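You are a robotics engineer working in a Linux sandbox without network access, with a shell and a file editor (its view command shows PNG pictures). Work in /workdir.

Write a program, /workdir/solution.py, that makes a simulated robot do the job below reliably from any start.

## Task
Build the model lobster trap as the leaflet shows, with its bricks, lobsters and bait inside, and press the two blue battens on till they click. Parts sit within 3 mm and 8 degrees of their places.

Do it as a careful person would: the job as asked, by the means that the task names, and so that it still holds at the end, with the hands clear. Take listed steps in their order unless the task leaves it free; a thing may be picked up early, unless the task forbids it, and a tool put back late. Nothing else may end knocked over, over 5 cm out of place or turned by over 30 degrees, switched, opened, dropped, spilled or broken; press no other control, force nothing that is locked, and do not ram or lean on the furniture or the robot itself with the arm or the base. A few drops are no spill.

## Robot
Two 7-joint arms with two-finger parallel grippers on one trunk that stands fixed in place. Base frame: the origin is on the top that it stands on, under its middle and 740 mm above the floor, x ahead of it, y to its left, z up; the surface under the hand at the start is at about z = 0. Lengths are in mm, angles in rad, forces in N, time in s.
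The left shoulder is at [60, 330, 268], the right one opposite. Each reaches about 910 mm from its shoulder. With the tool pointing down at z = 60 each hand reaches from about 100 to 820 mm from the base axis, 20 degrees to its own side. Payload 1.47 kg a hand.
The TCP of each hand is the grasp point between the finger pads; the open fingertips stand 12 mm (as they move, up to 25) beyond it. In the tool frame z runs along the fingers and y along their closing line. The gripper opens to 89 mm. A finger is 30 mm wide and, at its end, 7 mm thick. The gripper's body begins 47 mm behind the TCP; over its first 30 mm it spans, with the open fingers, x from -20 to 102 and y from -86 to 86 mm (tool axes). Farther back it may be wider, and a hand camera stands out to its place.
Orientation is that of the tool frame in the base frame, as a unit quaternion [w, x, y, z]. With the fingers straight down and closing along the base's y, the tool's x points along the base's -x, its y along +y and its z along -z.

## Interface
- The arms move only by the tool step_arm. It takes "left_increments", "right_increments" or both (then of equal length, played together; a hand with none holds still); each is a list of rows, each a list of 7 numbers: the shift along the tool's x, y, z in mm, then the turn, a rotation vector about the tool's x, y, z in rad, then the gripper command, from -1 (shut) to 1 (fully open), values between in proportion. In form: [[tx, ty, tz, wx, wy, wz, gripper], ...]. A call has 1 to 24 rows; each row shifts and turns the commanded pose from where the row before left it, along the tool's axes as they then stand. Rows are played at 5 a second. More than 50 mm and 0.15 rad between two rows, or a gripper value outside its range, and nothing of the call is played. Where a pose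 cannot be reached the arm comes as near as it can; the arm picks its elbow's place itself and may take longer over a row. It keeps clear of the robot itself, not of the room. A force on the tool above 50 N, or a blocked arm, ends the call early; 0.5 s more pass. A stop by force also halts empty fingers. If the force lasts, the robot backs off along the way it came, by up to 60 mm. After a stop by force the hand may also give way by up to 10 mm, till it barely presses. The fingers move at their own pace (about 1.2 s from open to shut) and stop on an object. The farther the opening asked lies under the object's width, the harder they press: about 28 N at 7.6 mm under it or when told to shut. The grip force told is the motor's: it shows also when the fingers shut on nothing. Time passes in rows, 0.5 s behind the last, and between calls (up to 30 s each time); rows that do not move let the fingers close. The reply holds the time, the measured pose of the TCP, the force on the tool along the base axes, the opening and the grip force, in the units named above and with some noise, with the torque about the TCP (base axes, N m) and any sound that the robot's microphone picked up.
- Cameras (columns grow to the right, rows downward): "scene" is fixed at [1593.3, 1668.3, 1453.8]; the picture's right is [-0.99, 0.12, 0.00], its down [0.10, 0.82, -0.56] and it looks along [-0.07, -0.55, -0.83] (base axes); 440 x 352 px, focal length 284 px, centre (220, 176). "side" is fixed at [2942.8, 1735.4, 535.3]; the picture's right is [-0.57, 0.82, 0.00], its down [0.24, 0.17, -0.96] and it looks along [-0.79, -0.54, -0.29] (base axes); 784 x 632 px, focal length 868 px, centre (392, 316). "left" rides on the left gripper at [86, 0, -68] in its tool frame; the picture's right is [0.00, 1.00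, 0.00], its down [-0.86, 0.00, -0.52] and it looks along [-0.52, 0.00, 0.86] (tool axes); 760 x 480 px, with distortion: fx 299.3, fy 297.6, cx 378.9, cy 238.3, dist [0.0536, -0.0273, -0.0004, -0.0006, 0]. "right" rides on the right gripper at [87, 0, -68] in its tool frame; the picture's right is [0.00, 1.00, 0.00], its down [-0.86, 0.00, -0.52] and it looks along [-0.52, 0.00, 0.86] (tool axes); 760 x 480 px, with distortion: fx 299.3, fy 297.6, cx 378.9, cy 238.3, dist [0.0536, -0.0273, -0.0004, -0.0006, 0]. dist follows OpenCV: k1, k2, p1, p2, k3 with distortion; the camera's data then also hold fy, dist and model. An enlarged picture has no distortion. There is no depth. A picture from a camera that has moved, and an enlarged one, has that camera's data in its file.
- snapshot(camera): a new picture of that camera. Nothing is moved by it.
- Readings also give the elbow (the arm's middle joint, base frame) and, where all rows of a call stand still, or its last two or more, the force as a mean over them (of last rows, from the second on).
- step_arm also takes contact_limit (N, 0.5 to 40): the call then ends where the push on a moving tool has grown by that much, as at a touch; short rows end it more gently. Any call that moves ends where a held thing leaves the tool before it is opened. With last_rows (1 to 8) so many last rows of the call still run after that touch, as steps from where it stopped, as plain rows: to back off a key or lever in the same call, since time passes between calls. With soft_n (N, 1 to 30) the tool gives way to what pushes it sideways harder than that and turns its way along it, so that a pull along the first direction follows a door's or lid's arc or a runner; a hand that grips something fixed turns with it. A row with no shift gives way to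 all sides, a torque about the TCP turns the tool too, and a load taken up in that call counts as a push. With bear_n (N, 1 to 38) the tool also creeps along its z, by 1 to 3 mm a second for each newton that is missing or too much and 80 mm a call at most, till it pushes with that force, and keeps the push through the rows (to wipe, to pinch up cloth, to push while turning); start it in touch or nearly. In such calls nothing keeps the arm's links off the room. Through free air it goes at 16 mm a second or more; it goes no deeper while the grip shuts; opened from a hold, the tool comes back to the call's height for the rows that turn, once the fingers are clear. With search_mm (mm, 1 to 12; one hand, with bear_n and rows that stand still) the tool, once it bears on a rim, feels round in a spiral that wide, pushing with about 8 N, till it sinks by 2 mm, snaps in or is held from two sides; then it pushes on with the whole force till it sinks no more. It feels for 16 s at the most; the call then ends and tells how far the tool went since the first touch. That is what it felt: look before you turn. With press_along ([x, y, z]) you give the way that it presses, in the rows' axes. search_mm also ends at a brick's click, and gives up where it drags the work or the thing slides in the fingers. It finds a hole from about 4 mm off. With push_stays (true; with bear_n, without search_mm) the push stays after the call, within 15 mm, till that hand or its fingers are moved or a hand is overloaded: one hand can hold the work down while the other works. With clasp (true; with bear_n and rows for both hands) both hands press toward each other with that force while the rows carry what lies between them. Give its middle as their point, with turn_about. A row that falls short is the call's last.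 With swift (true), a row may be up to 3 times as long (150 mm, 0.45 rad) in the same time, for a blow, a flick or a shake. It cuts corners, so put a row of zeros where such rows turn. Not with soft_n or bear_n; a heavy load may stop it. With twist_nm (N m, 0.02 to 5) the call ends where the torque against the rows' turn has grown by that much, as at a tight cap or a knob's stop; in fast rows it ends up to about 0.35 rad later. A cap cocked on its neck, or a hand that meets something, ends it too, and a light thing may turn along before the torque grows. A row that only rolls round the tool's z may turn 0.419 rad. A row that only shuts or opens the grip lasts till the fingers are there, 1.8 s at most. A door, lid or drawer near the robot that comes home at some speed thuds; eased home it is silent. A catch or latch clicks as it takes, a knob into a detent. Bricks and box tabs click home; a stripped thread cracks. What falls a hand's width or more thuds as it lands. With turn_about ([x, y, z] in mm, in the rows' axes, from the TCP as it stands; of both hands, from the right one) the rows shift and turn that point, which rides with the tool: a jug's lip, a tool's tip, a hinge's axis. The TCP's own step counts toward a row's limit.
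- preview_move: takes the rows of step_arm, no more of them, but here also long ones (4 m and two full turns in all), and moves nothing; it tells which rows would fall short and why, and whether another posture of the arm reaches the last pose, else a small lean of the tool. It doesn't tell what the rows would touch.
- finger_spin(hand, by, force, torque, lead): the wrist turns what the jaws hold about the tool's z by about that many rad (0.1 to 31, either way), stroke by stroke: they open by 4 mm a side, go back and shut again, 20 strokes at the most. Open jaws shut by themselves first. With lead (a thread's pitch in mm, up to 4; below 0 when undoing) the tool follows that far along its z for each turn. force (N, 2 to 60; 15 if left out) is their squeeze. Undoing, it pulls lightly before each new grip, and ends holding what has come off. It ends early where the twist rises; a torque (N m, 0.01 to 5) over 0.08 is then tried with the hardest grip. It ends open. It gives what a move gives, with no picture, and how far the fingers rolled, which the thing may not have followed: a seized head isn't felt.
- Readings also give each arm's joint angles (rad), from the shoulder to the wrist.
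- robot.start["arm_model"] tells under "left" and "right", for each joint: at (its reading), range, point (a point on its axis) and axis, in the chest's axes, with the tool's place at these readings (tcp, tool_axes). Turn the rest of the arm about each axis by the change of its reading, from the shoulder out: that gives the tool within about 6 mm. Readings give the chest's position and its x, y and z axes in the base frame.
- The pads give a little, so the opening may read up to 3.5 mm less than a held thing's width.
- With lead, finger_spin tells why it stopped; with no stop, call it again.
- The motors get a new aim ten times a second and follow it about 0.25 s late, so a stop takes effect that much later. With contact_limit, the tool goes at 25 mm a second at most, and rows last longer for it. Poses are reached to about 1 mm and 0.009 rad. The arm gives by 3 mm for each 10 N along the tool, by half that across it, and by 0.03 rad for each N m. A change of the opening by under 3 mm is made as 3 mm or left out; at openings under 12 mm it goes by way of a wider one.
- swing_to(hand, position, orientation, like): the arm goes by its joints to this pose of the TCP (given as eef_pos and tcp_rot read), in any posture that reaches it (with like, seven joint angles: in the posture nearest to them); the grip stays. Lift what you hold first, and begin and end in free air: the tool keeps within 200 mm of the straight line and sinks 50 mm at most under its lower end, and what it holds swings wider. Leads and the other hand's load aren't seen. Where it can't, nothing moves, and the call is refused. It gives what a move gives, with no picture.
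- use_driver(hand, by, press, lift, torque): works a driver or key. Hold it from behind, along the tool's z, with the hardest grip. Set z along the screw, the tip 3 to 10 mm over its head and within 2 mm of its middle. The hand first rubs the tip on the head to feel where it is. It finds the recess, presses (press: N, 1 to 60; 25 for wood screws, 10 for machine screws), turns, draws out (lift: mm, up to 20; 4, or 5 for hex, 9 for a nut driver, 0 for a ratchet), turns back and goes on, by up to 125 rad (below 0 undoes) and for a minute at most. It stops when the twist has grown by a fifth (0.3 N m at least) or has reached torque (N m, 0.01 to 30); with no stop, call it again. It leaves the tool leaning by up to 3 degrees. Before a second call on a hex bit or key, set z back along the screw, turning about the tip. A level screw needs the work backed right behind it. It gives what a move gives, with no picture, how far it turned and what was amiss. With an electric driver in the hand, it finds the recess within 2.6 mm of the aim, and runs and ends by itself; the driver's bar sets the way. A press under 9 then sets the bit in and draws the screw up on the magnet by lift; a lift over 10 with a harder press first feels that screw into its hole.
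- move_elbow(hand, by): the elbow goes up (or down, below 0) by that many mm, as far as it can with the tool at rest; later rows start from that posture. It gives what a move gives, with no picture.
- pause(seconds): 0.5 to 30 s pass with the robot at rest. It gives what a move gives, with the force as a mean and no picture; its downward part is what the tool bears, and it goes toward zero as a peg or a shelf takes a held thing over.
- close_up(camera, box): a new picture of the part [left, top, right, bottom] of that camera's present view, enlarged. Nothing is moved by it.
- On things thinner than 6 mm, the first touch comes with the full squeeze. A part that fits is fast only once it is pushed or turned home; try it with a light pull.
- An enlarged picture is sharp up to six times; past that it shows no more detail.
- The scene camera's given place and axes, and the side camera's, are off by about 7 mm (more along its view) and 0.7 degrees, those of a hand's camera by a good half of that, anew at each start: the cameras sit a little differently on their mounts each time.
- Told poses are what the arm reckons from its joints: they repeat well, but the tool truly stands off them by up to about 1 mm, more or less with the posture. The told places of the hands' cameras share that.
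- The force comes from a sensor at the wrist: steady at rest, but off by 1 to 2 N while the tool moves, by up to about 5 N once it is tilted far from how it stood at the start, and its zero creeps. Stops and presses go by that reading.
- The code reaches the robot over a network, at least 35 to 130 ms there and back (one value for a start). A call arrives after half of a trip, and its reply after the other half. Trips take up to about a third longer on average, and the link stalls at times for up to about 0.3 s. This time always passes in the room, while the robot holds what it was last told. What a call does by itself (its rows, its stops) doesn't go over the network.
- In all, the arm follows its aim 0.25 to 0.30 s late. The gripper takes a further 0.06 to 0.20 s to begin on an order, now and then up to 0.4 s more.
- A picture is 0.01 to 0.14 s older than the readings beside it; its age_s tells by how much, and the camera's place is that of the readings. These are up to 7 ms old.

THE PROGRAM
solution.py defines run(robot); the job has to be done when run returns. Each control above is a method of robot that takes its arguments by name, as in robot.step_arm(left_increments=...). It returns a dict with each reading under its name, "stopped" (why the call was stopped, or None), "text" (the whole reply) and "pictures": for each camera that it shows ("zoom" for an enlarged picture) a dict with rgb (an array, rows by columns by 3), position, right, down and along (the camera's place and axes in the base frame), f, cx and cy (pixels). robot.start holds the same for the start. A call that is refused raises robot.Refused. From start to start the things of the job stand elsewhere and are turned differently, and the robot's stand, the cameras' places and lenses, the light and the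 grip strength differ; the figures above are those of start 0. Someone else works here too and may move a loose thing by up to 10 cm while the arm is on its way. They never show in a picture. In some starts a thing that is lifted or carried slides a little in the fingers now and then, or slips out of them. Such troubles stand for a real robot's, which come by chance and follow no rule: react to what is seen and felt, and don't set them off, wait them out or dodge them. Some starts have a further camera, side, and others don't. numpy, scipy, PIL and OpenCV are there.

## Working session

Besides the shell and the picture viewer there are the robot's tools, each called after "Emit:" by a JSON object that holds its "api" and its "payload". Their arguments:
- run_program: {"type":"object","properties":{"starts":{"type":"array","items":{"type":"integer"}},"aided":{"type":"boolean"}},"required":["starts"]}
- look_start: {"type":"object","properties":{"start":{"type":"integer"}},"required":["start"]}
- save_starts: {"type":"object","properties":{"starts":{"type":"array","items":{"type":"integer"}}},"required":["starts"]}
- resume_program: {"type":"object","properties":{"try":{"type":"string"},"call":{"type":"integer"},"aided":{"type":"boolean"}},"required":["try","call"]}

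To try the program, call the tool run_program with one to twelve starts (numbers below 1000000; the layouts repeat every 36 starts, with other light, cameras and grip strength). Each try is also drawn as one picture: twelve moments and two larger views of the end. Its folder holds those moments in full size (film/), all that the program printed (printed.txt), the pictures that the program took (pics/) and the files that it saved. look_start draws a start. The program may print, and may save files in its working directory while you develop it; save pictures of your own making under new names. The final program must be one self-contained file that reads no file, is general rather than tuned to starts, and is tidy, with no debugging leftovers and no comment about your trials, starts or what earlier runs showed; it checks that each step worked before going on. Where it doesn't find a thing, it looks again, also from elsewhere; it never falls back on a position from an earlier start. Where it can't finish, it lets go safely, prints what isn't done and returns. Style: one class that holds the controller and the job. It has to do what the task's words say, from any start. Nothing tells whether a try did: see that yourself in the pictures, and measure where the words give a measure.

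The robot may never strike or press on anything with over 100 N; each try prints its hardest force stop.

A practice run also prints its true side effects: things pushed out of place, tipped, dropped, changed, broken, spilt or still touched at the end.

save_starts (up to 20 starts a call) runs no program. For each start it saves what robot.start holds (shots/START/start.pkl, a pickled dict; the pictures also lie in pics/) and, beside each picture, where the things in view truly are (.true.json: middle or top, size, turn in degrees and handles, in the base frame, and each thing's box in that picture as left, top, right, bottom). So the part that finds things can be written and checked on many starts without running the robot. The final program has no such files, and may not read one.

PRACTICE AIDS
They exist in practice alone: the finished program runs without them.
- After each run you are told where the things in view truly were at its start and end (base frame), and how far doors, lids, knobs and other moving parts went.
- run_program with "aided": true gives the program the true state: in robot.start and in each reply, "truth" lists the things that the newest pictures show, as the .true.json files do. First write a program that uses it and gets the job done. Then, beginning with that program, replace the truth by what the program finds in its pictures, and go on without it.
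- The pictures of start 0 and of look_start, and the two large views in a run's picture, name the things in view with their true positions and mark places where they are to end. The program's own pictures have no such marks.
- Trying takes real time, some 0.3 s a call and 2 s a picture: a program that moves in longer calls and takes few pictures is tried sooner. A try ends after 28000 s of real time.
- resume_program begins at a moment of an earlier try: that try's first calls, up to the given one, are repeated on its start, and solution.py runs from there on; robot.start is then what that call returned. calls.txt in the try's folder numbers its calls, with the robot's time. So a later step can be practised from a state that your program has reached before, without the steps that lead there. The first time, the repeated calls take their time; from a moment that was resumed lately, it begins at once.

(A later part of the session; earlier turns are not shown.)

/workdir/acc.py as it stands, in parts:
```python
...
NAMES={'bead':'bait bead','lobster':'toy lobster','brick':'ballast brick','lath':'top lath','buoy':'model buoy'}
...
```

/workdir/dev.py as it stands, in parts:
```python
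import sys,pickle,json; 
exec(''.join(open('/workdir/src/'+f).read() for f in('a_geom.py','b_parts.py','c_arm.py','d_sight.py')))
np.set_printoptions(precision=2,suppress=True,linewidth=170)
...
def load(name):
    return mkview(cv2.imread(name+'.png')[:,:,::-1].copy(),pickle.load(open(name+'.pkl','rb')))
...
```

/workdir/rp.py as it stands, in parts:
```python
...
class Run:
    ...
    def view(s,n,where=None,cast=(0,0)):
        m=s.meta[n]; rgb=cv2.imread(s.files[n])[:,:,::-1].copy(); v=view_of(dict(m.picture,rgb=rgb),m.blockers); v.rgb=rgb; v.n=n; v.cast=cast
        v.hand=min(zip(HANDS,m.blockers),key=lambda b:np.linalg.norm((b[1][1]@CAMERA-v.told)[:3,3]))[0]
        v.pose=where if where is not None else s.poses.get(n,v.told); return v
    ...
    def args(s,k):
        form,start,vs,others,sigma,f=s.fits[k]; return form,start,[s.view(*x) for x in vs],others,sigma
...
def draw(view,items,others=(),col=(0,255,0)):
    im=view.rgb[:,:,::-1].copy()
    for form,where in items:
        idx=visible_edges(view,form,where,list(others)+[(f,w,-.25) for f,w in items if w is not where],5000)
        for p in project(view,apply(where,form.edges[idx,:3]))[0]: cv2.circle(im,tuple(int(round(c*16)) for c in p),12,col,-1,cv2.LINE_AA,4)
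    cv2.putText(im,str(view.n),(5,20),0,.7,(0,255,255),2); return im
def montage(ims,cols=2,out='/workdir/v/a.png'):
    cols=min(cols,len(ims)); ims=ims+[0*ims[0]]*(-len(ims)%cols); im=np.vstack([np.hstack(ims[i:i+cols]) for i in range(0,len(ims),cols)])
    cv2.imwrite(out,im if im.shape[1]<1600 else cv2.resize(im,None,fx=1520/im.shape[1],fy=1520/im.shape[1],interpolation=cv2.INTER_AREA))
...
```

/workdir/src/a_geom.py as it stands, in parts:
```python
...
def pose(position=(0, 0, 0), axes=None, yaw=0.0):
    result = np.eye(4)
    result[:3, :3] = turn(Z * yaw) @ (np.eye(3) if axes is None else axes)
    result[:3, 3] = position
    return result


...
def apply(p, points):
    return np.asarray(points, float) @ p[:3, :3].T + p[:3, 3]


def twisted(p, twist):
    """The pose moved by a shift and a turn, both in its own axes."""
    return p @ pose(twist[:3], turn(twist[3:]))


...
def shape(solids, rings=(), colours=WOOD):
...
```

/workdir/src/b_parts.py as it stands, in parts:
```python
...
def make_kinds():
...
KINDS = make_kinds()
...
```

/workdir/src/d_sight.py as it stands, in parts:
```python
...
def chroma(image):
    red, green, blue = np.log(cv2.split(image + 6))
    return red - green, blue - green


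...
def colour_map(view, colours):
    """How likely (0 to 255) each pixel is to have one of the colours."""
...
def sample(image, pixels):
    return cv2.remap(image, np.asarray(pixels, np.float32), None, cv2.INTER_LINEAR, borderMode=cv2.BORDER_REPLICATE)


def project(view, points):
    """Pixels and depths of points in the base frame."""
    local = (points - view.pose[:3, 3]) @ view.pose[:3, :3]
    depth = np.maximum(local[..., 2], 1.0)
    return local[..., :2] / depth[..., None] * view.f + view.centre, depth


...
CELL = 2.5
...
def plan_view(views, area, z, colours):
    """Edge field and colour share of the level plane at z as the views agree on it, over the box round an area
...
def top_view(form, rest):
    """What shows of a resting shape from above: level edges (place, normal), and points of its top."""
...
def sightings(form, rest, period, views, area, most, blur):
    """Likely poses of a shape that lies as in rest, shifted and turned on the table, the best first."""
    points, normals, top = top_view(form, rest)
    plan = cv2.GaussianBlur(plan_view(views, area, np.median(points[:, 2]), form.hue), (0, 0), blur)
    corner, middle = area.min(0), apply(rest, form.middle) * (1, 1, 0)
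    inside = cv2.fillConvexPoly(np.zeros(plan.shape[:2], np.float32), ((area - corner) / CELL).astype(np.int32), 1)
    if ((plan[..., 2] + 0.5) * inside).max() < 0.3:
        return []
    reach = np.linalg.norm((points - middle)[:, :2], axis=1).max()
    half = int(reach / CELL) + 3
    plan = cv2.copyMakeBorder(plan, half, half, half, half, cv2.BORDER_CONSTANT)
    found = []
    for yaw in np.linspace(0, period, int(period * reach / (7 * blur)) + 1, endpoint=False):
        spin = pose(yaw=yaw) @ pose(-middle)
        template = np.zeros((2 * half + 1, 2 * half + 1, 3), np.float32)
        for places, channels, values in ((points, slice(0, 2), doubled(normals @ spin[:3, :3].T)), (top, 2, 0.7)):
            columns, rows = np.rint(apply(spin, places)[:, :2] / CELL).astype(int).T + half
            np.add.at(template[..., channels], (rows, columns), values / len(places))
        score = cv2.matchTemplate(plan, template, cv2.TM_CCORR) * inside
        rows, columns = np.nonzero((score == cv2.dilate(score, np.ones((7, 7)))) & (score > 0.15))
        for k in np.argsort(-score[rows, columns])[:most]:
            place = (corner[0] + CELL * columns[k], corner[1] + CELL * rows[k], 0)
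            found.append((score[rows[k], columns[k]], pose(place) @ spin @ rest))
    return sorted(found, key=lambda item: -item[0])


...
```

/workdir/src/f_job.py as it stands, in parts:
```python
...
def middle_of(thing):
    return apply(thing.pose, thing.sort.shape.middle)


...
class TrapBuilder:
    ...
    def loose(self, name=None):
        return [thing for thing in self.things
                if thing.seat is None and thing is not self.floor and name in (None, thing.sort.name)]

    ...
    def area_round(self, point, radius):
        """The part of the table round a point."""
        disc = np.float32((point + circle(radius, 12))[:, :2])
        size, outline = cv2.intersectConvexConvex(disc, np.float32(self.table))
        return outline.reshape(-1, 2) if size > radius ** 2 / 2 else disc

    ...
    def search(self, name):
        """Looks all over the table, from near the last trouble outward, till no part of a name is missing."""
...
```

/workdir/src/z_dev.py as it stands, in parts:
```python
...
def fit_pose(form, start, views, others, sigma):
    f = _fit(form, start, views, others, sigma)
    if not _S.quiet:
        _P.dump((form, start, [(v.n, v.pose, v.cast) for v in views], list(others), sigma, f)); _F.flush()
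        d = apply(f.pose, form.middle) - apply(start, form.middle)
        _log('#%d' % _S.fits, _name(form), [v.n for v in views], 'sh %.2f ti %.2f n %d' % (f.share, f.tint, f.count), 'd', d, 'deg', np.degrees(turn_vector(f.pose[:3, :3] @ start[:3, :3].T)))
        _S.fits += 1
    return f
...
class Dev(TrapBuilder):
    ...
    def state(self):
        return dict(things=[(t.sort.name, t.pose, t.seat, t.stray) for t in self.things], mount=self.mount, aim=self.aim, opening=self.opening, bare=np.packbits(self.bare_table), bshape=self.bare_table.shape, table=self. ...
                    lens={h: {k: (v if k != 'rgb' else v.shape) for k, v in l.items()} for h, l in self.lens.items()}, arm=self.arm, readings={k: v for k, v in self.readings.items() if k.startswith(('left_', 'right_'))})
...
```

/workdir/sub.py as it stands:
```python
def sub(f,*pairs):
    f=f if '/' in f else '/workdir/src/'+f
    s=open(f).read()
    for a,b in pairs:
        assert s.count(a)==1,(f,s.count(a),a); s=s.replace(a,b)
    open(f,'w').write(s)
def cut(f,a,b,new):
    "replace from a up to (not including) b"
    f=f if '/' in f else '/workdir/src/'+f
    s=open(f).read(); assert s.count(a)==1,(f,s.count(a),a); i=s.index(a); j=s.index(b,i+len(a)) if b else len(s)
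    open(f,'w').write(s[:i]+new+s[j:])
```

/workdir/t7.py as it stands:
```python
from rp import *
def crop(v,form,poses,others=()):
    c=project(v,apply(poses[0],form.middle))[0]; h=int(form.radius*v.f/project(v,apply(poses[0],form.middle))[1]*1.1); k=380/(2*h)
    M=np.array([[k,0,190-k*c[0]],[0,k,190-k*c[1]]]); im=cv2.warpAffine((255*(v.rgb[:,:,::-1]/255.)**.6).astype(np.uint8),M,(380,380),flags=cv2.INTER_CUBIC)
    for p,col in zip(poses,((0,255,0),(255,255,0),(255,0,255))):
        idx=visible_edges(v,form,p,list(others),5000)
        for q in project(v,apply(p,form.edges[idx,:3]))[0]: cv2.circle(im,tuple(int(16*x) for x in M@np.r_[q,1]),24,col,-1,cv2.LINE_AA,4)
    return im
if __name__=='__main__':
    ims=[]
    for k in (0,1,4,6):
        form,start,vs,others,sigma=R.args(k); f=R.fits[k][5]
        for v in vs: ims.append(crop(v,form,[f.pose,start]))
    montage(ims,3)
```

```bash
cd /workdir && cat > t15.py <<'EOF'
import rp
from rp import *
import re,collections
cases=collections.defaultdict(list)
for d in ('014_start0','014_start22','014_start8'):
    R=Run(d); L=open(R.dir+'/log.txt').read().split('\n')
    for i,l in enumerate(L):
        if re.search(r' lower .*False',l):
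            m=re.search(r'#(\d+) ([a-z ]+) \[',L[i-1])
            if m[2] not in ('lobster','bead','buoy') and len(cases[m[2]])<6: cases[m[2]].append((R,int(m[1])))
            m=re.search(r'#(\d+) floor \[',L[i-3])
            if m and len(cases['floor'])<5 and 'brick' in L[i-1]: cases['floor'].append((R,int(m[1])))
box0=rp.box; ks={}
for s in (0,0.15,0.3,0.45):
    rp.box=lambda x,y,z,spacing=2.5: box0(*[(min(r)+s,max(r)-s) for r in (x,y,z)],spacing); ks[s]=rp.make_kinds()
for name,cs in cases.items():
    res=collections.defaultdict(list)
    for R,k in cs:
        form,start,vs,others,sigma=R.args(k)
        for s in ks: res[s].append(fit_pose(ks[s][name].shape,R.fits[k][5].pose,vs,others,sigma*0.4).share)
    print(name,[(s,round(float(np.mean(v)),3)) for s,v in res.items()])
EOF
python t15.py
```

```text
floor [(0, 0.772), (0.15, 0.803), (0.3, 0.787), (0.45, 0.712)]
brick [(0, 0.703), (0.15, 0.779), (0.3, 0.772), (0.45, 0.79)]
side panel [(0, 0.818), (0.15, 0.847), (0.3, 0.869), (0.45, 0.83)]
end frame [(0, 0.833), (0.15, 0.837), (0.3, 0.829), (0.45, 0.755)]
net frame [(0, 0.708), (0.15, 0.742), (0.3, 0.722), (0.45, 0.664)]
lath [(0, 0.879), (0.15, 0.891), (0.3, 0.896), (0.45, 0.83)]
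batten [(0, 0.761), (0.15, 0.77), (0.3, 0.778), (0.45, 0.747)]
```

```bash
cd /workdir && for s in 22 7; do grep -B6 -A6 "lower.*True" runs/014_start$s/log.txt | grep -v "floor \[\|trap \[" | sed 's/  */ /g; s/q3.*q7 [-0-9.]*//' | cut -c1-230; done | head -70
```

```text
128 292 53 571 > step l 2 [575.9 -6.8 47.5] e [-0.3 -1. -0.6] F [-0.1 0.5 -0.6] g 56.0  
129 292 53 573 > step l 1 8 [576. -7.7 51.2] e [0.2 0.5 0.6] F [ 0.2 -0.1 0. ] g 56.0  
131 292 53 576 #71 brick [48, 49] sh 0.59 ti 0.50 n 80 d [-0.22 0.07 0.16] deg [0.02 0.08 0.01]
131 292 53 576 #72 brick [48, 49] sh 0.53 ti 0.54 n 79 d [2.61 0.02 1.43] deg [ 0. 0.99 -0. ]
131 292 53 576 #73 brick [48, 49] sh 0.60 ti 0.51 n 78 d [0.78 0.05 1.43] deg [ 0. 5.83 -0.02]
131 292 53 576 lower [576.34 -7.36 37.52] True
132 294 53 579 > step l 3 8 [575.8 -7.7 46.6] e [-0.6 0.3 -0.6] F [ 0.1 0.4 -0.2] g 56.0  
133 295 53 582 > step l 5 6 [575.9 -7.6 41.3] e [-0.6 0.2 -5.3] F [-0.2 0.2 -0.4] g 56.0  stopped in row 5 (left hand): TOUCH
134 298 53 587 > step l 12 12 [577.2 -7.8 37.6] e [ 0.4 0.4 -14.1] F [-0.2 0.7 0.4] g 56.0  stopped in row 8 (left hand): TOUCH
134 298 53 587 release
135 299 53 589 > step l 1 [576.1 -7. 37.7] e [-1.1 -0.8 -0.1] F [0. 0.4 0.1] g 60.8  
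136 302 53 593 > step l 12 [576.9 -7. 161. ] e [-0.3 -0.8 -0.1] F [ 0.1 0.2 -0.3] g 60.8  
--
428 775 82 1657 > step l 5 6 [522.2 164.5 146. ] e [ 0.6 0.2 -9.7] F [-0.9 0.5 1.8] g 16.0  stopped in row 4 (left hand): TOUCH
429 776 82 1660 > step l 2 [522.1 165. 150.5] e [-0.1 -0.5 0.5] F [0.5 0.1 0.1] g 16.0  
430 776 82 1662 > step l 1 8 [521.7 164.6 153.4] e [ 0.1 0.1 -0.6] F [0.5 0.2 0.3] g 16.0  
432 776 82 1665 #231 batten [154, 155] sh 0.70 ti 0.80 n 330 d [-0.16 0.21 -0.3 ] deg [-0.02 0.02 0.06]
432 776 82 1665 #232 batten [154, 155] sh 0.67 ti 0.79 n 329 d [-0.2 0.23 -0.29] deg [-0.02 0.08 0.05]
432 776 82 1665 lower [521.86 164.44 138.22] True
433 778 82 1668 > step l 3 8 [521.6 163.9 147.1] e [-0.3 0.5 0.6] F [0.5 0.7 0.5] g 16.0  
434 780 82 1679 > step l 5 6 [521.8 164.7 140. ] e [-0.1 -0.3 -3.3] F [0.2 0.7 0.9] g 16.0  stopped in row 5 (left hand): TOUCH
434 780 82 1679 release
435 781 82 1684 > step l 1 [521.9 164.4 139.9] e [0.1 0.3 0.1] F [0.6 0.7 0.6] g 20.4  
436 782 82 1686 > step l 6 [521.9 164.5 164.9] e [0.1 0.2 0.1] F [-0.1 0.3 0.4] g 20.4  
436 782 82 1686 confirm left [115. 0. 112.]
152 394 62 689 > step l 6 6 [501.4 108.7 49.5] e [ 0. 0.7 -9.6] F [-0.2 0.2 0.4] g 18.7  stopped in row 4 (left hand): TOUCH
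153 395 62 692 > step l 2 [501.1 108.9 54.6] e [ 0.3 -0.3 -0.1] F [ 0.1 -0.2 -0.4] g 18.7  
154 396 62 694 > step l 1 8 [501.1 108.6 58.2] e [-0.1 0.2 0.2] F [0.1 0. 0. ] g 18.7  
156 396 62 697 #55 lobster [47, 48] sh 0.62 ti 0.60 n 286 d [ 0.01 -0.05 -0.12] deg [-0.2 -0.05 -0.02]
156 396 62 697 #56 lobster [47, 48] sh 0.62 ti 0.60 n 290 d [ 0.02 -0.09 -0.24] deg [-0.39 -0.09 -0.02]
156 396 62 697 lower [500.97 108.56 41.58] True
157 397 62 699 > step l 3 8 [500.7 108.7 53.8] e [ 0.2 -0.2 -0.7] F [ 0. -0.1 -0.1] g 18.7  
158 400 62 705 > step l 6 6 [500.6 108.8 42.2] e [ 0.3 -0.3 -2.1] F [-0.5 0. 0.6] g 18.7  stopped in row 6 (left hand): TOUCH
158 400 62 705 release
159 401 62 707 > step l 1 [500.6 108.9 42.1] e [0.1 0. 0.1] F [-0.3 0. 0.3] g 25.7  
160 404 62 711 > step l 12 [501. 108.6 165.5] e [-0.3 0.4 -0.2] F [-0.2 -0.1 -0.2] g 25.7  
160 404 62 711 confirm left [ 56. -36. 15.]
--
181 444 64 792 > step l 6 6 [429.8 96.8 53.1] e [ 0.4 0.2 -9.4] F [-0.5 0.4 0.4] g 18.7  stopped in row 5 (left hand): TOUCH
182 445 64 794 > step l 2 [429.8 96.5 58.6] e [-0.3 -0. -0.5] F [ 0. -0.2 0. ] g 18.7  
183 446 64 796 > step l 1 8 [430. 96.5 62.1] e [0.1 0.2 0.1] F [-0.3 0. -0.3] g 18.7  
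185 446 64 802 #70 lobster [57, 58] sh 0.64 ti 0.65 n 301 d [ 0.02 -0.68 -0.14] deg [-0.27 0.12 0.17]
185 446 64 802 #71 lobster [57, 58] sh 0.65 ti 0.65 n 297 d [-0.01 -0.73 -0.13] deg [-0.18 0.18 0.09]
185 446 64 802 lower [429.78 96.72 45.39] True
186 448 64 805 > step l 3 8 [429.7 96.7 56.5] e [-0. -0.1 0.4] F [-0.3 -0.2 -0.1] g 18.7  
187 450 64 810 > step l 6 6 [429.7 96.6 45.8] e [-0.1 -0.1 -1.9] F [-0.2 -0.2 0.6] g 18.7  stopped in row 6 (left hand): TOUCH
187 450 64 810 release
188 452 64 812 > step l 1 [429.7 96.6 45.7] e [-0. -0. 0.1] F [-0.2 0. 0. ] g 25.7  
189 454 64 816 > step l 11 [430.2 96.7 165.3] e [ 0. 0.5 -0. ] F [ 0. -0.3 -0.5] g 25.7  
189 454 64 816 confirm left [56. 36. 15.]
```

```bash
cd /workdir && n=$(grep -n "fit_in brick" runs/014_start23/log.txt | sed -n 1p | cut -d: -f1); sed -n "$n,+64p" runs/014_start23/log.txt | sed 's/  */ /g; s/q3.*q7 [-0-9.]*//' | cut -c1-250 | sed -n '4p;16,50p'
```

```text
122 287 50 544 plan left 1.21 56 66 [359.61 127.51 26.88] z [-0. -0. -1.] to [456.58 85.21 14. ] z [-0. -0. -1.] True
132 312 50 581 > step l 12 [359.6 127.5 170.9] e [-0.1 0.5 -0.3] F [ 0. 0. -0.5] g 56.1  
132 312 50 581 insert
133 316 50 586 > step l 15 [456.5 85.5 170.3] e [-0.3 -0.2 0.3] F [ 0. 0.1 -0.6] g 56.1  
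135 316 51 589 #62 floor [47] sh 0.79 ti 0.70 n 1085 d [0.27 0.21 0.15] deg [ 0.09 -0.09 0.07]
135 316 51 589 #63 floor [46] sh 0.85 ti 0.82 n 1087 d [-0.01 -0.03 0.12] deg [ 0.03 0.01 -0.01]
135 316 51 589 #64 brick [46, 47] sh 0.75 ti 0.82 n 123 d [ 0.05 -0.04 0.13] deg [0.13 0.15 0.05]
135 316 51 589 #65 brick [46, 47] sh 0.79 ti 0.82 n 122 d [ 0.11 -0.14 0.1 ] deg [-0.11 -0.08 0. ]
136 321 51 599 > step l 24 8 [456.4 85.2 55.8] e [-0. 0.3 -5.9] F [ 0.2 -0.2 -0.4] g 56.1  
137 322 51 600 > step l 1 8 [456.6 85.3 50.9] e [ 0.1 0.1 -1. ] F [ 0. -0.4 -0.6] g 56.1  
139 322 51 603 #66 floor [48, 49] sh 0.78 ti 0.62 n 1173 d [-0.08 -0.06 -0.21] deg [0.02 0.02 0. ]
139 322 51 603 #67 brick [48, 49] sh 0.51 ti 0.77 n 120 d [ 0.28 -0.22 -0.73] deg [0.14 0.05 0.12]
139 322 51 603 #68 brick [48, 49] sh 0.71 ti 0.78 n 120 d [-1.47 1.28 -2.7 ] deg [1.28 1.42 0.1 ]
139 322 51 603 lower [457.44 84.66 38.47] False
140 324 51 605 > step l 2 8 [457.3 84.8 47. ] e [-0.2 -0. -0. ] F [ 0.2 0. -0.6] g 56.1  
141 325 51 609 > step l 5 6 [457. 84.7 41. ] e [-0.2 0.2 -4. ] F [-0.3 0.5 0.1] g 56.1  stopped in row 5 (left hand): TOUCH
142 327 51 613 > step l 12 12 [457.7 84.5 40.7] e [ 0.9 -0.1 -16.2] F [-0.1 -0.1 -0.7] g 56.1  stopped in row 5 (left hand): TOUCH
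143 328 51 615 > step l 2 [457.4 84.4 46.3] e [-0.1 0.3 -0.6] F [ 0. 0.1 -0.7] g 56.1  
144 329 51 618 > step l 2 8 [457.6 84.6 52.4] e [ 0.2 -0.1 0.1] F [ 0.2 0.1 -0.9] g 56.1  
146 329 51 622 #69 floor [50, 51] sh 0.80 ti 0.62 n 1164 d [ 0.84 -0.97 0.02] deg [-0. 0.03 -0.26]
146 329 51 622 #70 brick [50, 51] sh 0.71 ti 0.75 n 121 d [-0.12 0.13 -0.18] deg [0.2 0.17 0.04]
146 329 51 622 #71 brick [50, 51] sh 0.75 ti 0.76 n 119 d [-0.12 0.15 0.07] deg [-2.09 -2.67 0.06]
146 329 51 622 lower [458.67 83.66 38.67] True
147 330 51 625 > step l 3 8 [458.3 83.6 47.4] e [-0.2 0.3 -0.2] F [ 0. -0.3 -0.7] g 56.1  
148 332 51 628 > step l 5 6 [458.1 83.6 41.1] e [-0.2 0.4 -3.9] F [-0.5 0.3 -0.3] g 56.1  stopped in row 5 (left hand): TOUCH
149 334 51 633 > step l 11 12 [458.7 83.5 41. ] e [ 0.8 0.1 -16.3] F [ 0.1 -0.2 -0.7] g 56.1  stopped in row 6 (left hand): TOUCH
150 335 51 636 > step l 2 [458.7 83.3 45.9] e [0.1 0.2 0.1] F [ 0. 0. -0.7] g 56.1  
151 336 51 638 > step l 2 8 [458. 83.9 53.1] e [-0.7 0.2 -0.5] F [ 0. 0. -0.8] g 56.1  
153 336 52 641 #72 floor [52, 53] sh 0.78 ti 0.62 n 1177 d [ 1.38 -0.96 -0.06] deg [ 0.02 0.02 -0.4 ]
153 336 52 641 #73 brick [52, 53] sh 0.69 ti 0.78 n 120 d [-0.07 0.07 0.05] deg [0.05 0.02 0.02]
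153 336 52 641 #74 brick [52, 53] sh 0.74 ti 0.77 n 118 d [ 0.22 -0.14 0.69] deg [-2.44 -3.05 0.06]
153 336 52 641 lower [461.63 81.84 37.83] True
154 338 52 645 > step l 4 8 [462.4 81.9 46.1] e [ 0.6 -0.5 0.2] F [ 0. 0.3 -0.7] g 56.1  
155 339 52 648 > step l 4 6 [461.9 82.4 41.7] e [-0.3 -0.6 -5.4] F [-0.1 0.2 -0.1] g 56.1  stopped in row 4 (left hand): TOUCH
156 341 52 652 > step l 12 12 [462. 82.3 41.2] e [ -0.5 -0.6 -17.4] F [-0.8 0.4 -0.2] g 56.1  stopped in row 5 (left hand): TOUCH
157 342 52 654 > step l 2 [461.4 82.8 46.3] e [-0.8 0. -0.1] F [-0.1 0.1 -0.9] g 56.1  
```

```bash
cd /workdir && grep -n "buoy\|review\|batten" runs/014_start3/log.txt | sed 's/  */ /g' | cut -c1-180 | head -40; awk '$1>=140 && $1<=180' runs/014_start3/log.txt | grep -v " > " | sed 's/  */ /g' | cut -c1-160 | head -70
```

```text
61:49 124 32 221 locate buoy [12, 13, 14] 
62:49 124 33 222 locate buoy [15, 16, 17] 
63:49 124 35 224 locate #15 batten [12, 13, 14] 0.17/0.00[725. -94. 27.] 0.16/0.00[ 691. -125. 29.] 0.16/0.00[ 738. -247. 28.]
64:49 124 36 225 locate #16 batten [15, 16, 17] 0.95/0.77[120. 212. 23.] 0.78/0.58[155. 176. 24.] 0.48/0.49[149. 168. 10.]
65:49 124 38 227 locate buoy [12, 13, 14] 
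66:49 124 39 228 locate buoy [15, 16, 17] 
260:160 396 58 719 review [493.47 144.77 9.62] 121.76476034853718
269:167 414 59 746 locate buoy [52, 53, 54] 
270:167 414 62 749 fallen #72 buoy [52, 53, 54] 0.14/0.89[549. 221. 5.]
285:175 439 63 781 review [492.1 146.65 8.78]
294:181 454 66 801 locate buoy [57, 58, 59] 
295:181 454 70 805 fallen #79 buoy [57, 58, 59] 0.20/0.91[603. 162. 8.]
296:181 454 70 805 locate buoy [57, 58, 59] 
297:181 454 74 809 fallen #80 buoy [57, 58, 59] 0.20/0.91[603. 162. 8.]
298:181 454 74 809 review [602.62 162.22 8.08] 104.74937185533099 4 0.7749999999999999
304:189 478 75 840 locate buoy [60, 61, 62, 63] 
305:189 478 78 843 fallen #81 buoy [60, 61, 62, 63] 0.15/0.88[608. 254. 4.] 0.13/0.89[663. 178. 10.]
689:407 861 101 1619 fit_in buoy [ 0. 0. 102.]
690:407 861 101 1619 fetch buoy [ 0. 0. 102.]
691:407 861 101 1619 search buoy
692:407 861 101 1619 review [ 270. -150. 0.]
701:414 876 103 1643 locate buoy [144, 145, 146] 
702:414 876 107 1646 fallen #205 buoy [144, 145, 146] 0.37/0.90[ 270. -268. 12.]
703:414 876 107 1647 locate buoy [144, 145, 146] 
704:414 876 111 1650 fallen #206 buoy [144, 145, 146] 0.39/0.86[ 227. -180. 138.] 0.34/0.67[ 103. -310. 6.]
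705:414 876 111 1650 review [ 226.7 -180.27 137.77] 104.74937185533099 4 0.7749999999999999
712:423 898 111 1678 locate buoy [147, 148, 149, 150] 
713:423 898 115 1682 fallen #207 buoy [147, 148, 149, 150] 0.43/0.87[ 212. -147. 116.]
714:423 898 115 1682 review [ 560. -150. 0.]
722:430 919 116 1710 locate buoy [151, 152, 153] 
723:430 919 120 1713 fallen #210 buoy [151, 152, 153] 0.22/0.92[667. 101. 5.]
724:430 919 120 1713 review [667.08 100.65 5.06] 104.74937185533099 4 0.7749999999999999
732:440 941 121 1744 locate buoy [154, 155, 156, 157] 
733:440 941 124 1747 fallen #211 buoy [154, 155, 156, 157] 0.16/0.90[744. 109. 8.]
734:440 941 124 1747 review [270. 150. 0.]
743:449 963 124 1776 #213 batten [158, 159, 160] sh 0.82 ti 0.85 n 763 d [0.46 0.08 0.39] deg [0.01 0.01 0.18]
744:449 963 124 1776 #214 batten [158, 159, 160] sh 0.82 ti 0.82 n 755 d [0.32 0.01 0. ] deg [ 0.03 0.05 -0.03]
746:449 963 125 1777 locate buoy [158, 159, 160] 
747:449 963 128 1780 fallen #216 buoy [158, 159, 160] 0.20/0.92[449. 316. 6.]
748:449 963 128 1780 review [449.21 316. 6.18] 104.74937185533099 4 0.7749999999999999
140 346 52 635 #61 floor [46, 47] sh 0.80 ti 0.63 n 959 d [-0.09 0. -0.21] deg [-0.01 -0.02 0.02]
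140 346 52 635 #62 brick [46, 47] sh 0.48 ti 0.57 n 109 d [ 0.18 0.22 -0.15] deg [-0.15 0.13 0.01]
140 346 52 635 #63 brick [46, 47] sh 0.56 ti 0.56 n 101 d [-0.74 -0.94 -0.47] deg [ 2. -1.5 0.01]
140 346 52 635 #64 brick [46, 47] sh 0.54 ti 0.56 n 104 d [-0.86 -1.11 -0.75] deg [ 3.26 -2.48 -0.01]
140 346 52 635 lower [520.22 -15.4 35.74] False
142 350 52 642 release
144 354 52 649 confirm right [-57.4 -53. 5. ]
146 354 52 652 #65 floor [49] sh 0.85 ti 0.68 n 964 d [ 0.91 -0.77 -0.12] deg [ 0.04 -0.12 0.1 ]
146 354 53 652 #66 floor [48] sh 0.82 ti 0.67 n 977 d [-0.84 0.8 -0.08] deg [ 0.06 0.11 -0. ]
146 354 53 652 #67 brick [48, 49] sh 0.83 ti 0.88 n 153 d [ 0.15 0.89 -0.25] deg [ 1.08 -0.71 -0.04]
146 354 53 652 DONE brick
146 354 53 652 STATE 146 rss 314
146 354 53 652 fit_in brick [-57.4 53. 5. ]
146 354 53 652 fetch brick [-57.4 53. 5. ]
146 354 53 652 search brick
146 354 54 653 detour 
146 354 57 659 plan left 3.23 56 66 [412.45 314.35 10.05] z [-0.48 -0.47 -0.74] to [492.5 145. 9. ] z [ 0. -0.71 -0.71] False
146 354 57 659 pick False
148 364 58 669 #68 brick [50] sh 0.74 ti 0.62 n 100 d [-1.68 -1.13 0.03] deg [-0.01 0.01 -0.87]
150 369 58 676 #69 brick [51] sh 0.80 ti 0.48 n 100 d [-0.56 -0.92 0.22] deg [-0.01 0.01 -0.11]
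154 378 58 688 set_down [492.5 145. 18. ]
158 392 58 713 release
160 396 58 719 review [493.47 144.77 9.62] 121.76476034853718
160 396 58 719 inspect [493.47 144.77 20. ] 121.76476034853718 3
160 396 58 720 park right False
167 414 58 745 #70 brick [52, 53, 54] sh 0.91 ti 0.92 n 334 d [-1.43 2.19 -1.45] deg [ 2.1 -0.23 -0.67]
167 414 58 745 #71 brick [52, 53, 54] sh 0.88 ti 0.92 n 334 d [ 0.05 -0.31 -0.22] deg [ 0.03 -0.01 0.09]
167 414 59 746 locate buoy [52, 53, 54] 
167 414 62 749 fallen #72 buoy [52, 53, 54] 0.14/0.89[549. 221. 5.]
167 414 62 749 search brick
167 414 63 750 plan left 1.13 24 34 [492.1 146.65 8.78] z [ 0. 0. -1.] to [ 454.92 -101.46 14. ] z [ 0. 0. -1.] True
167 414 63 750 pick True
168 424 63 759 watch right brick [ 454.92 -101.46 23. ] [ 0. 0. -14.92]
171 430 63 768 #73 brick [55] sh 0.93 ti 0.93 n 88 d [-0.14 0.19 -0.05] deg [-0. 0.01 -0.05]
173 435 63 776 #74 brick [56] sh 0.00 ti 0.00 n 88 d [0. 0. 0.] deg [ 0. 0. -0.]
173 435 63 776 SETBACK the brick isn't where it was
173 435 63 776 recover
175 439 63 781 review [492.1 146.65 8.78]
175 439 63 781 inspect [492.1 146.65 20. ] 200 3
```

```bash
cd /workdir && cat > t16.py <<'EOF'
from t7 import *
R=Run('014_start3'); b=R.state(); d=pickle.load(open(sorted(glob.glob(R.dir+'/state*.pkl'))[0],'rb')); print(d['cast'])
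form=KINDS['buoy'].shape; where=pose((205,311,18)); ims=[]
for n in (15,16,17):
    v=R.view(n); v.pose=twisted(v.told,b.mount[v.hand]); v.cast=d['cast'][v.hand]
    px=project(v,apply(where,form.inner))[0]; c=sample(v.smooth,px[None])[0]
    print(n,v.hand,v.pose[:3,3],np.median(c,0),np.median(np.array(chroma(c[None]))[:,0],1)-v.cast,np.median(sample(colour_map(v,('buoy',)),px[None])))
    ims+=[draw(v,[(form,where)]),cv2.cvtColor(colour_map(v,('buoy',)),cv2.COLOR_GRAY2BGR)]
montage(ims,2)
EOF
python t16.py
```

```text
{'left': array([0.03, 0.  ]), 'right': array([ 0.04, -0.03])}
15 left [286.75 392.99 374.46] [163.61 135.57  32.6 ] [ 0.15 -1.3 ] 226.0
16 left [396.61  74.92 374.36] [244.86 207.07 102.58] [ 0.13 -0.62] 125.5
17 left [ 66.73 138.79 374.47] [233.74 197.1   90.9 ] [ 0.14 -0.75] 176.5
```

View /workdir/v/a.png

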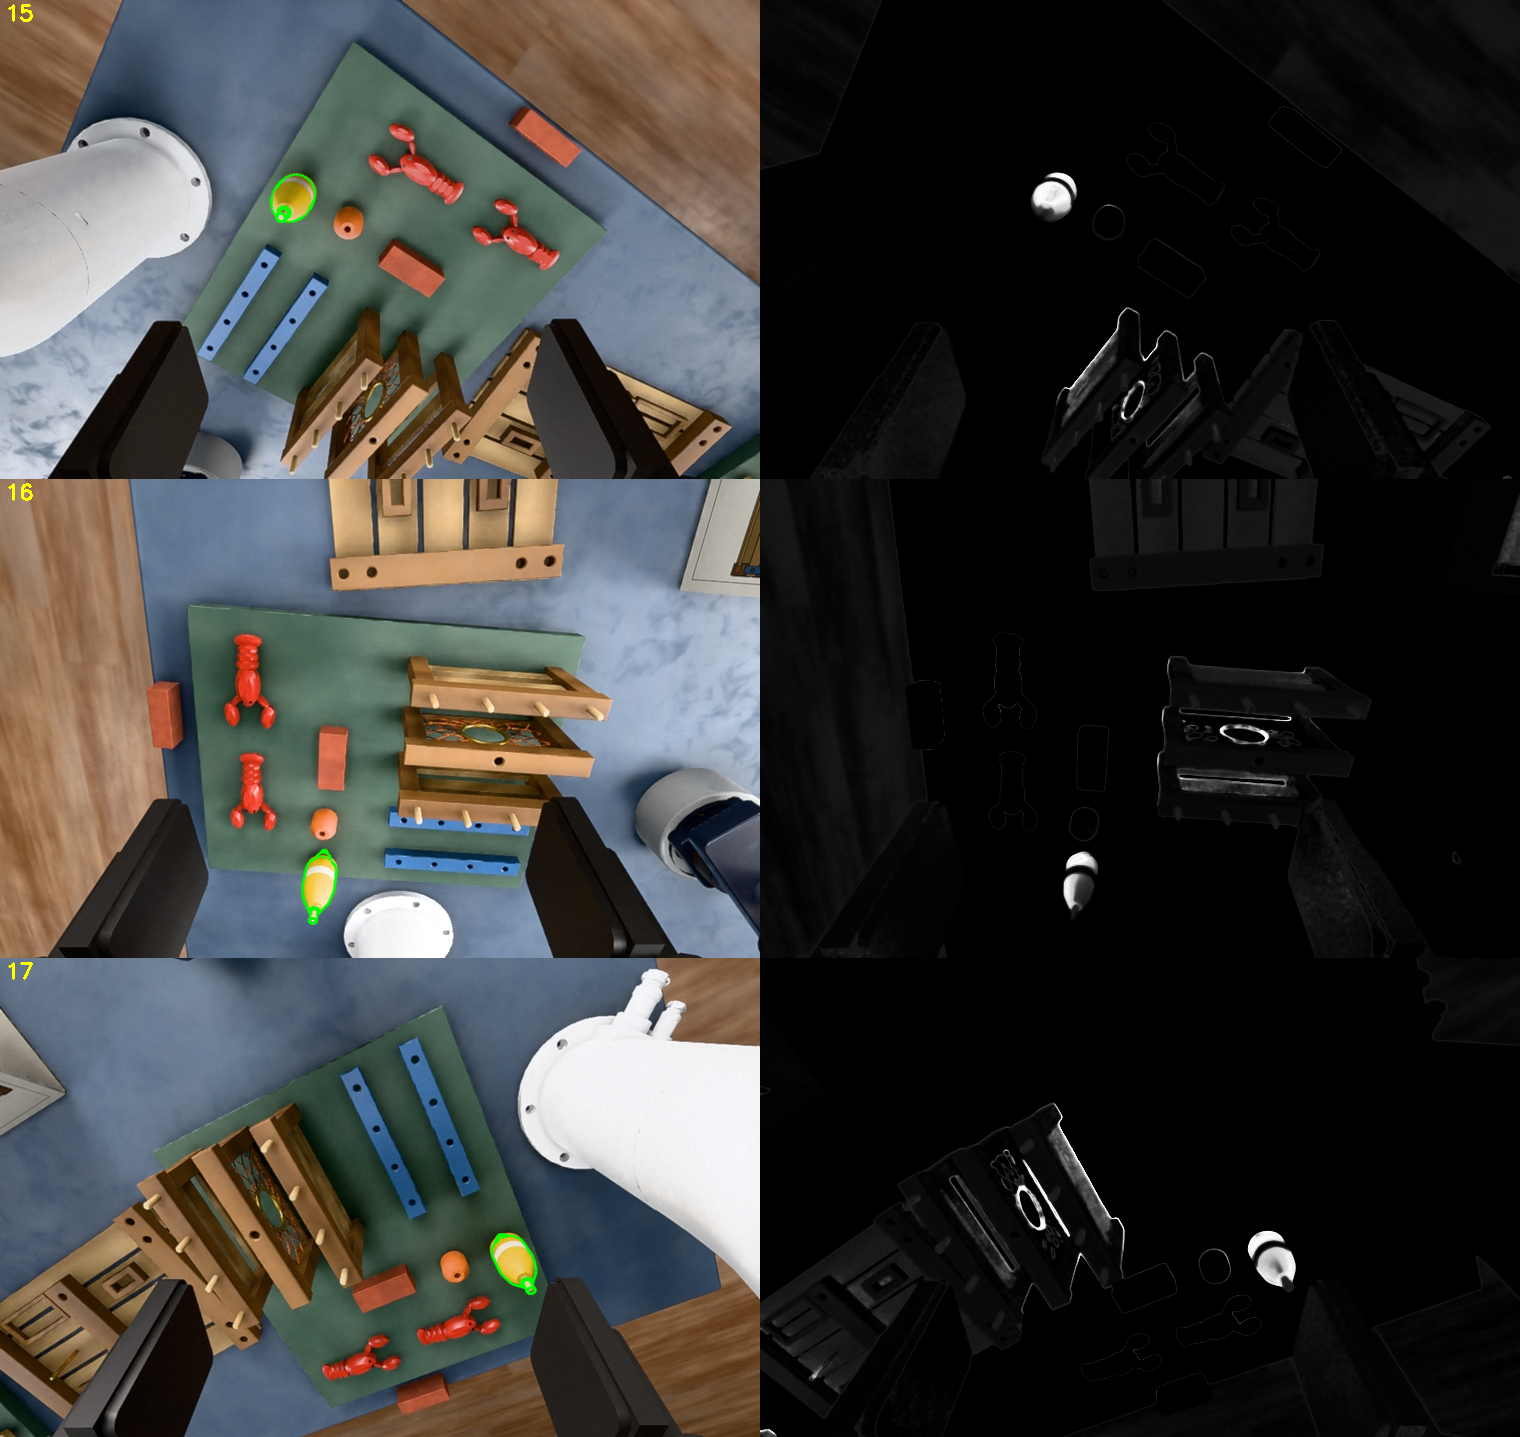

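```bash
cd /workdir && cat > t16.py <<'EOF'
from t7 import *
R=Run('014_start3'); b=R.state(); d=pickle.load(open(sorted(glob.glob(R.dir+'/state*.pkl'))[0],'rb'))
sort=KINDS['buoy']; form=sort.shape; vs=[]
for n in (15,16,17):
    v=R.view(n); v.pose=twisted(v.told,b.mount[v.hand]); v.cast=d['cast'][v.hand]; vs.append(v)
print(b.table.round()); tray=[t for t in b.loose('tray') if middle_of(t)[1]>0][0]; area=b.area_round(middle_of(tray),340); print(area.round(),cv2.pointPolygonTest(np.float32(area),(205,311),True))
for rest in sort.usual:
    points,normals,top=top_view(form,rest); z=np.median(points[:,2]); plan=plan_view(vs,area,z,form.hue); c=((np.array([205,311])-area.min(0))/CELL).astype(int)
    print(z,plan[c[1],c[0]],plan[...,2].max(),[(round(s,2),w[:3,3].round()) for s,w in sightings(form,rest,0,vs,area,9,0.6)[:3]])
EOF
python t16.py
```

```text
[[ 918. -140.]
 [ 790.  -10.]
 [ 580.  200.]
 [ 270.  505.]
 [ 208.  565.]
 [ 168.  565.]
 [ 140.  538.]
 [  60.  455.]
 [  60. -158.]
 [ 225. -622.]
 [ 240. -645.]
 [ 265. -680.]
 [ 280. -698.]
 [ 300. -720.]
 [ 340. -760.]
 [ 585. -760.]
 [ 595. -752.]
 [ 640. -715.]
 [ 892. -468.]
 [ 900. -460.]
 [ 918. -440.]]
[[ 588.  192.]
 [ 580.  200.]
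 [ 270.  505.]
 [ 237.  537.]
 [ 105.  502.]
 [  60.  455.]
 [  60.  -73.]
 [  81.  -94.]
 [ 251. -139.]
 [ 421.  -94.]
 [ 545.   31.]] 145.0
73.75 [-0.47  0.44  0.01] 0.41003942 []
15.000000000000002 [0.05 0.27 0.41] 0.42521742 []
33.00000000000001 [-0.07 -0.22 -0.08] 0.37197676 []
```

```bash
cd /workdir && python - <<'EOF'
from sub import *
sub('d_sight.py',("""    plan = cv2.GaussianBlur(plan_view(views, area, np.median(points[:, 2]), form.hue), (0, 0), blur)
""","""    level = np.median(points[:, 2]) if period else apply(rest, form.middle)[2]
    plan = cv2.GaussianBlur(plan_view(views, area, level, form.hue), (0, 0), blur)
"""),
('''    """Likely poses of a shape that lies as in rest, shifted and turned on the table, the best first."""''',
 '''    """Likely poses of a shape that lies as in rest, shifted and turned by up to a period, the best first."""'''))
EOF
cat > t17.py <<'EOF'
"sighting margins of the small parts in the tray views"
from acc import *
for d in sorted(glob.glob('runs/%s_start*'%sys.argv[1])):
    R=Run(d[5:]); b=R.state(); dd=pickle.load(open(sorted(glob.glob(R.dir+'/state*.pkl'),key=lambda f:int(f.split('state')[-1][:-4]))[0],'rb')); out=[]
    tray=max(b.loose('tray'),key=lambda t:middle_of(t)[1]); area=b.area_round(middle_of(tray),340)
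    vs=[R.view(n) for n in range(12,18)]; vs=[v for v in vs if v.hand=='left'][:3]
    for v in vs: v.pose=twisted(v.told,b.mount[v.hand]); v.cast=dd['cast'][v.hand]
    tr={(t['name'],tuple(t['centre'])) for v in vs for t in pickle.load(open(R.dir+'/truth%d.pkl'%v.n,'rb'))}
    for name in sys.argv[2:]:
        sort=KINDS[name]; found=[]
        for rest in sort.usual:
            period=0 if sort.round and abs(rest[2,2])>.9 else 2*np.pi
            found+=[(s,apply(w,sort.shape.middle)) for s,w in sightings(sort.shape,rest,period,vs,area,9,0.6)]
        for n,c in tr:
            if n==NAMES.get(name,name):
                good=[(s,np.linalg.norm(m-c)) for s,m in found if np.linalg.norm(m-c)<7]
                out.append('%s %s'%(name[:4],'%.2f(%.0f)'%max(good) if good else 'MISS%s'%(c,)))
    print(d[5:],*out)
EOF
python t17.py 014 buoy bead lobster brick; python t17.py 012 buoy bead 2>&1 | tail -1
```

```text
014_start0 buoy 0.36(2) bead 0.54(2) lobs 0.68(1) lobs 0.65(1) bric 0.74(1) bric 0.71(1)
014_start2 buoy 0.52(3) bead 0.44(4) lobs 0.67(2) lobs 0.59(1) bric 0.74(2) bric 0.74(0)
014_start22 buoy 0.46(3) bead 0.54(3) lobs 0.62(1) lobs 0.68(2) bric 0.74(0) bric 0.63(5)
014_start23 buoy 0.47(3) bead 0.39(4) lobs 0.63(2) lobs 0.62(1) bric 0.80(2) bric 0.69(1)
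014_start3 buoy 0.37(3) bead 0.24(6) lobs 0.63(2) lobs 0.61(2) bric 0.66(3) bric 0.75(1)
014_start5 buoy 0.43(1) bead 0.44(3) lobs 0.68(1) lobs 0.64(1) bric 0.71(1) bric 0.78(1)
014_start7 buoy 0.52(3) bead 0.52(5) lobs 0.62(1) lobs 0.67(1) bric 0.76(1) bric 0.72(1)
014_start8 buoy 0.51(3) bead 0.38(3) lobs 0.68(1) lobs 0.63(1) bric 0.74(1) bric 0.70(1)
014_start9 buoy 0.43(4) bead 0.47(4) lobs 0.65(1) lobs 0.66(1) bric 0.79(1) bric 0.54(3)
FileNotFoundError: [Errno 2] No such file or directory: '/workdir/runs/012_start0/truth12.pkl'
```

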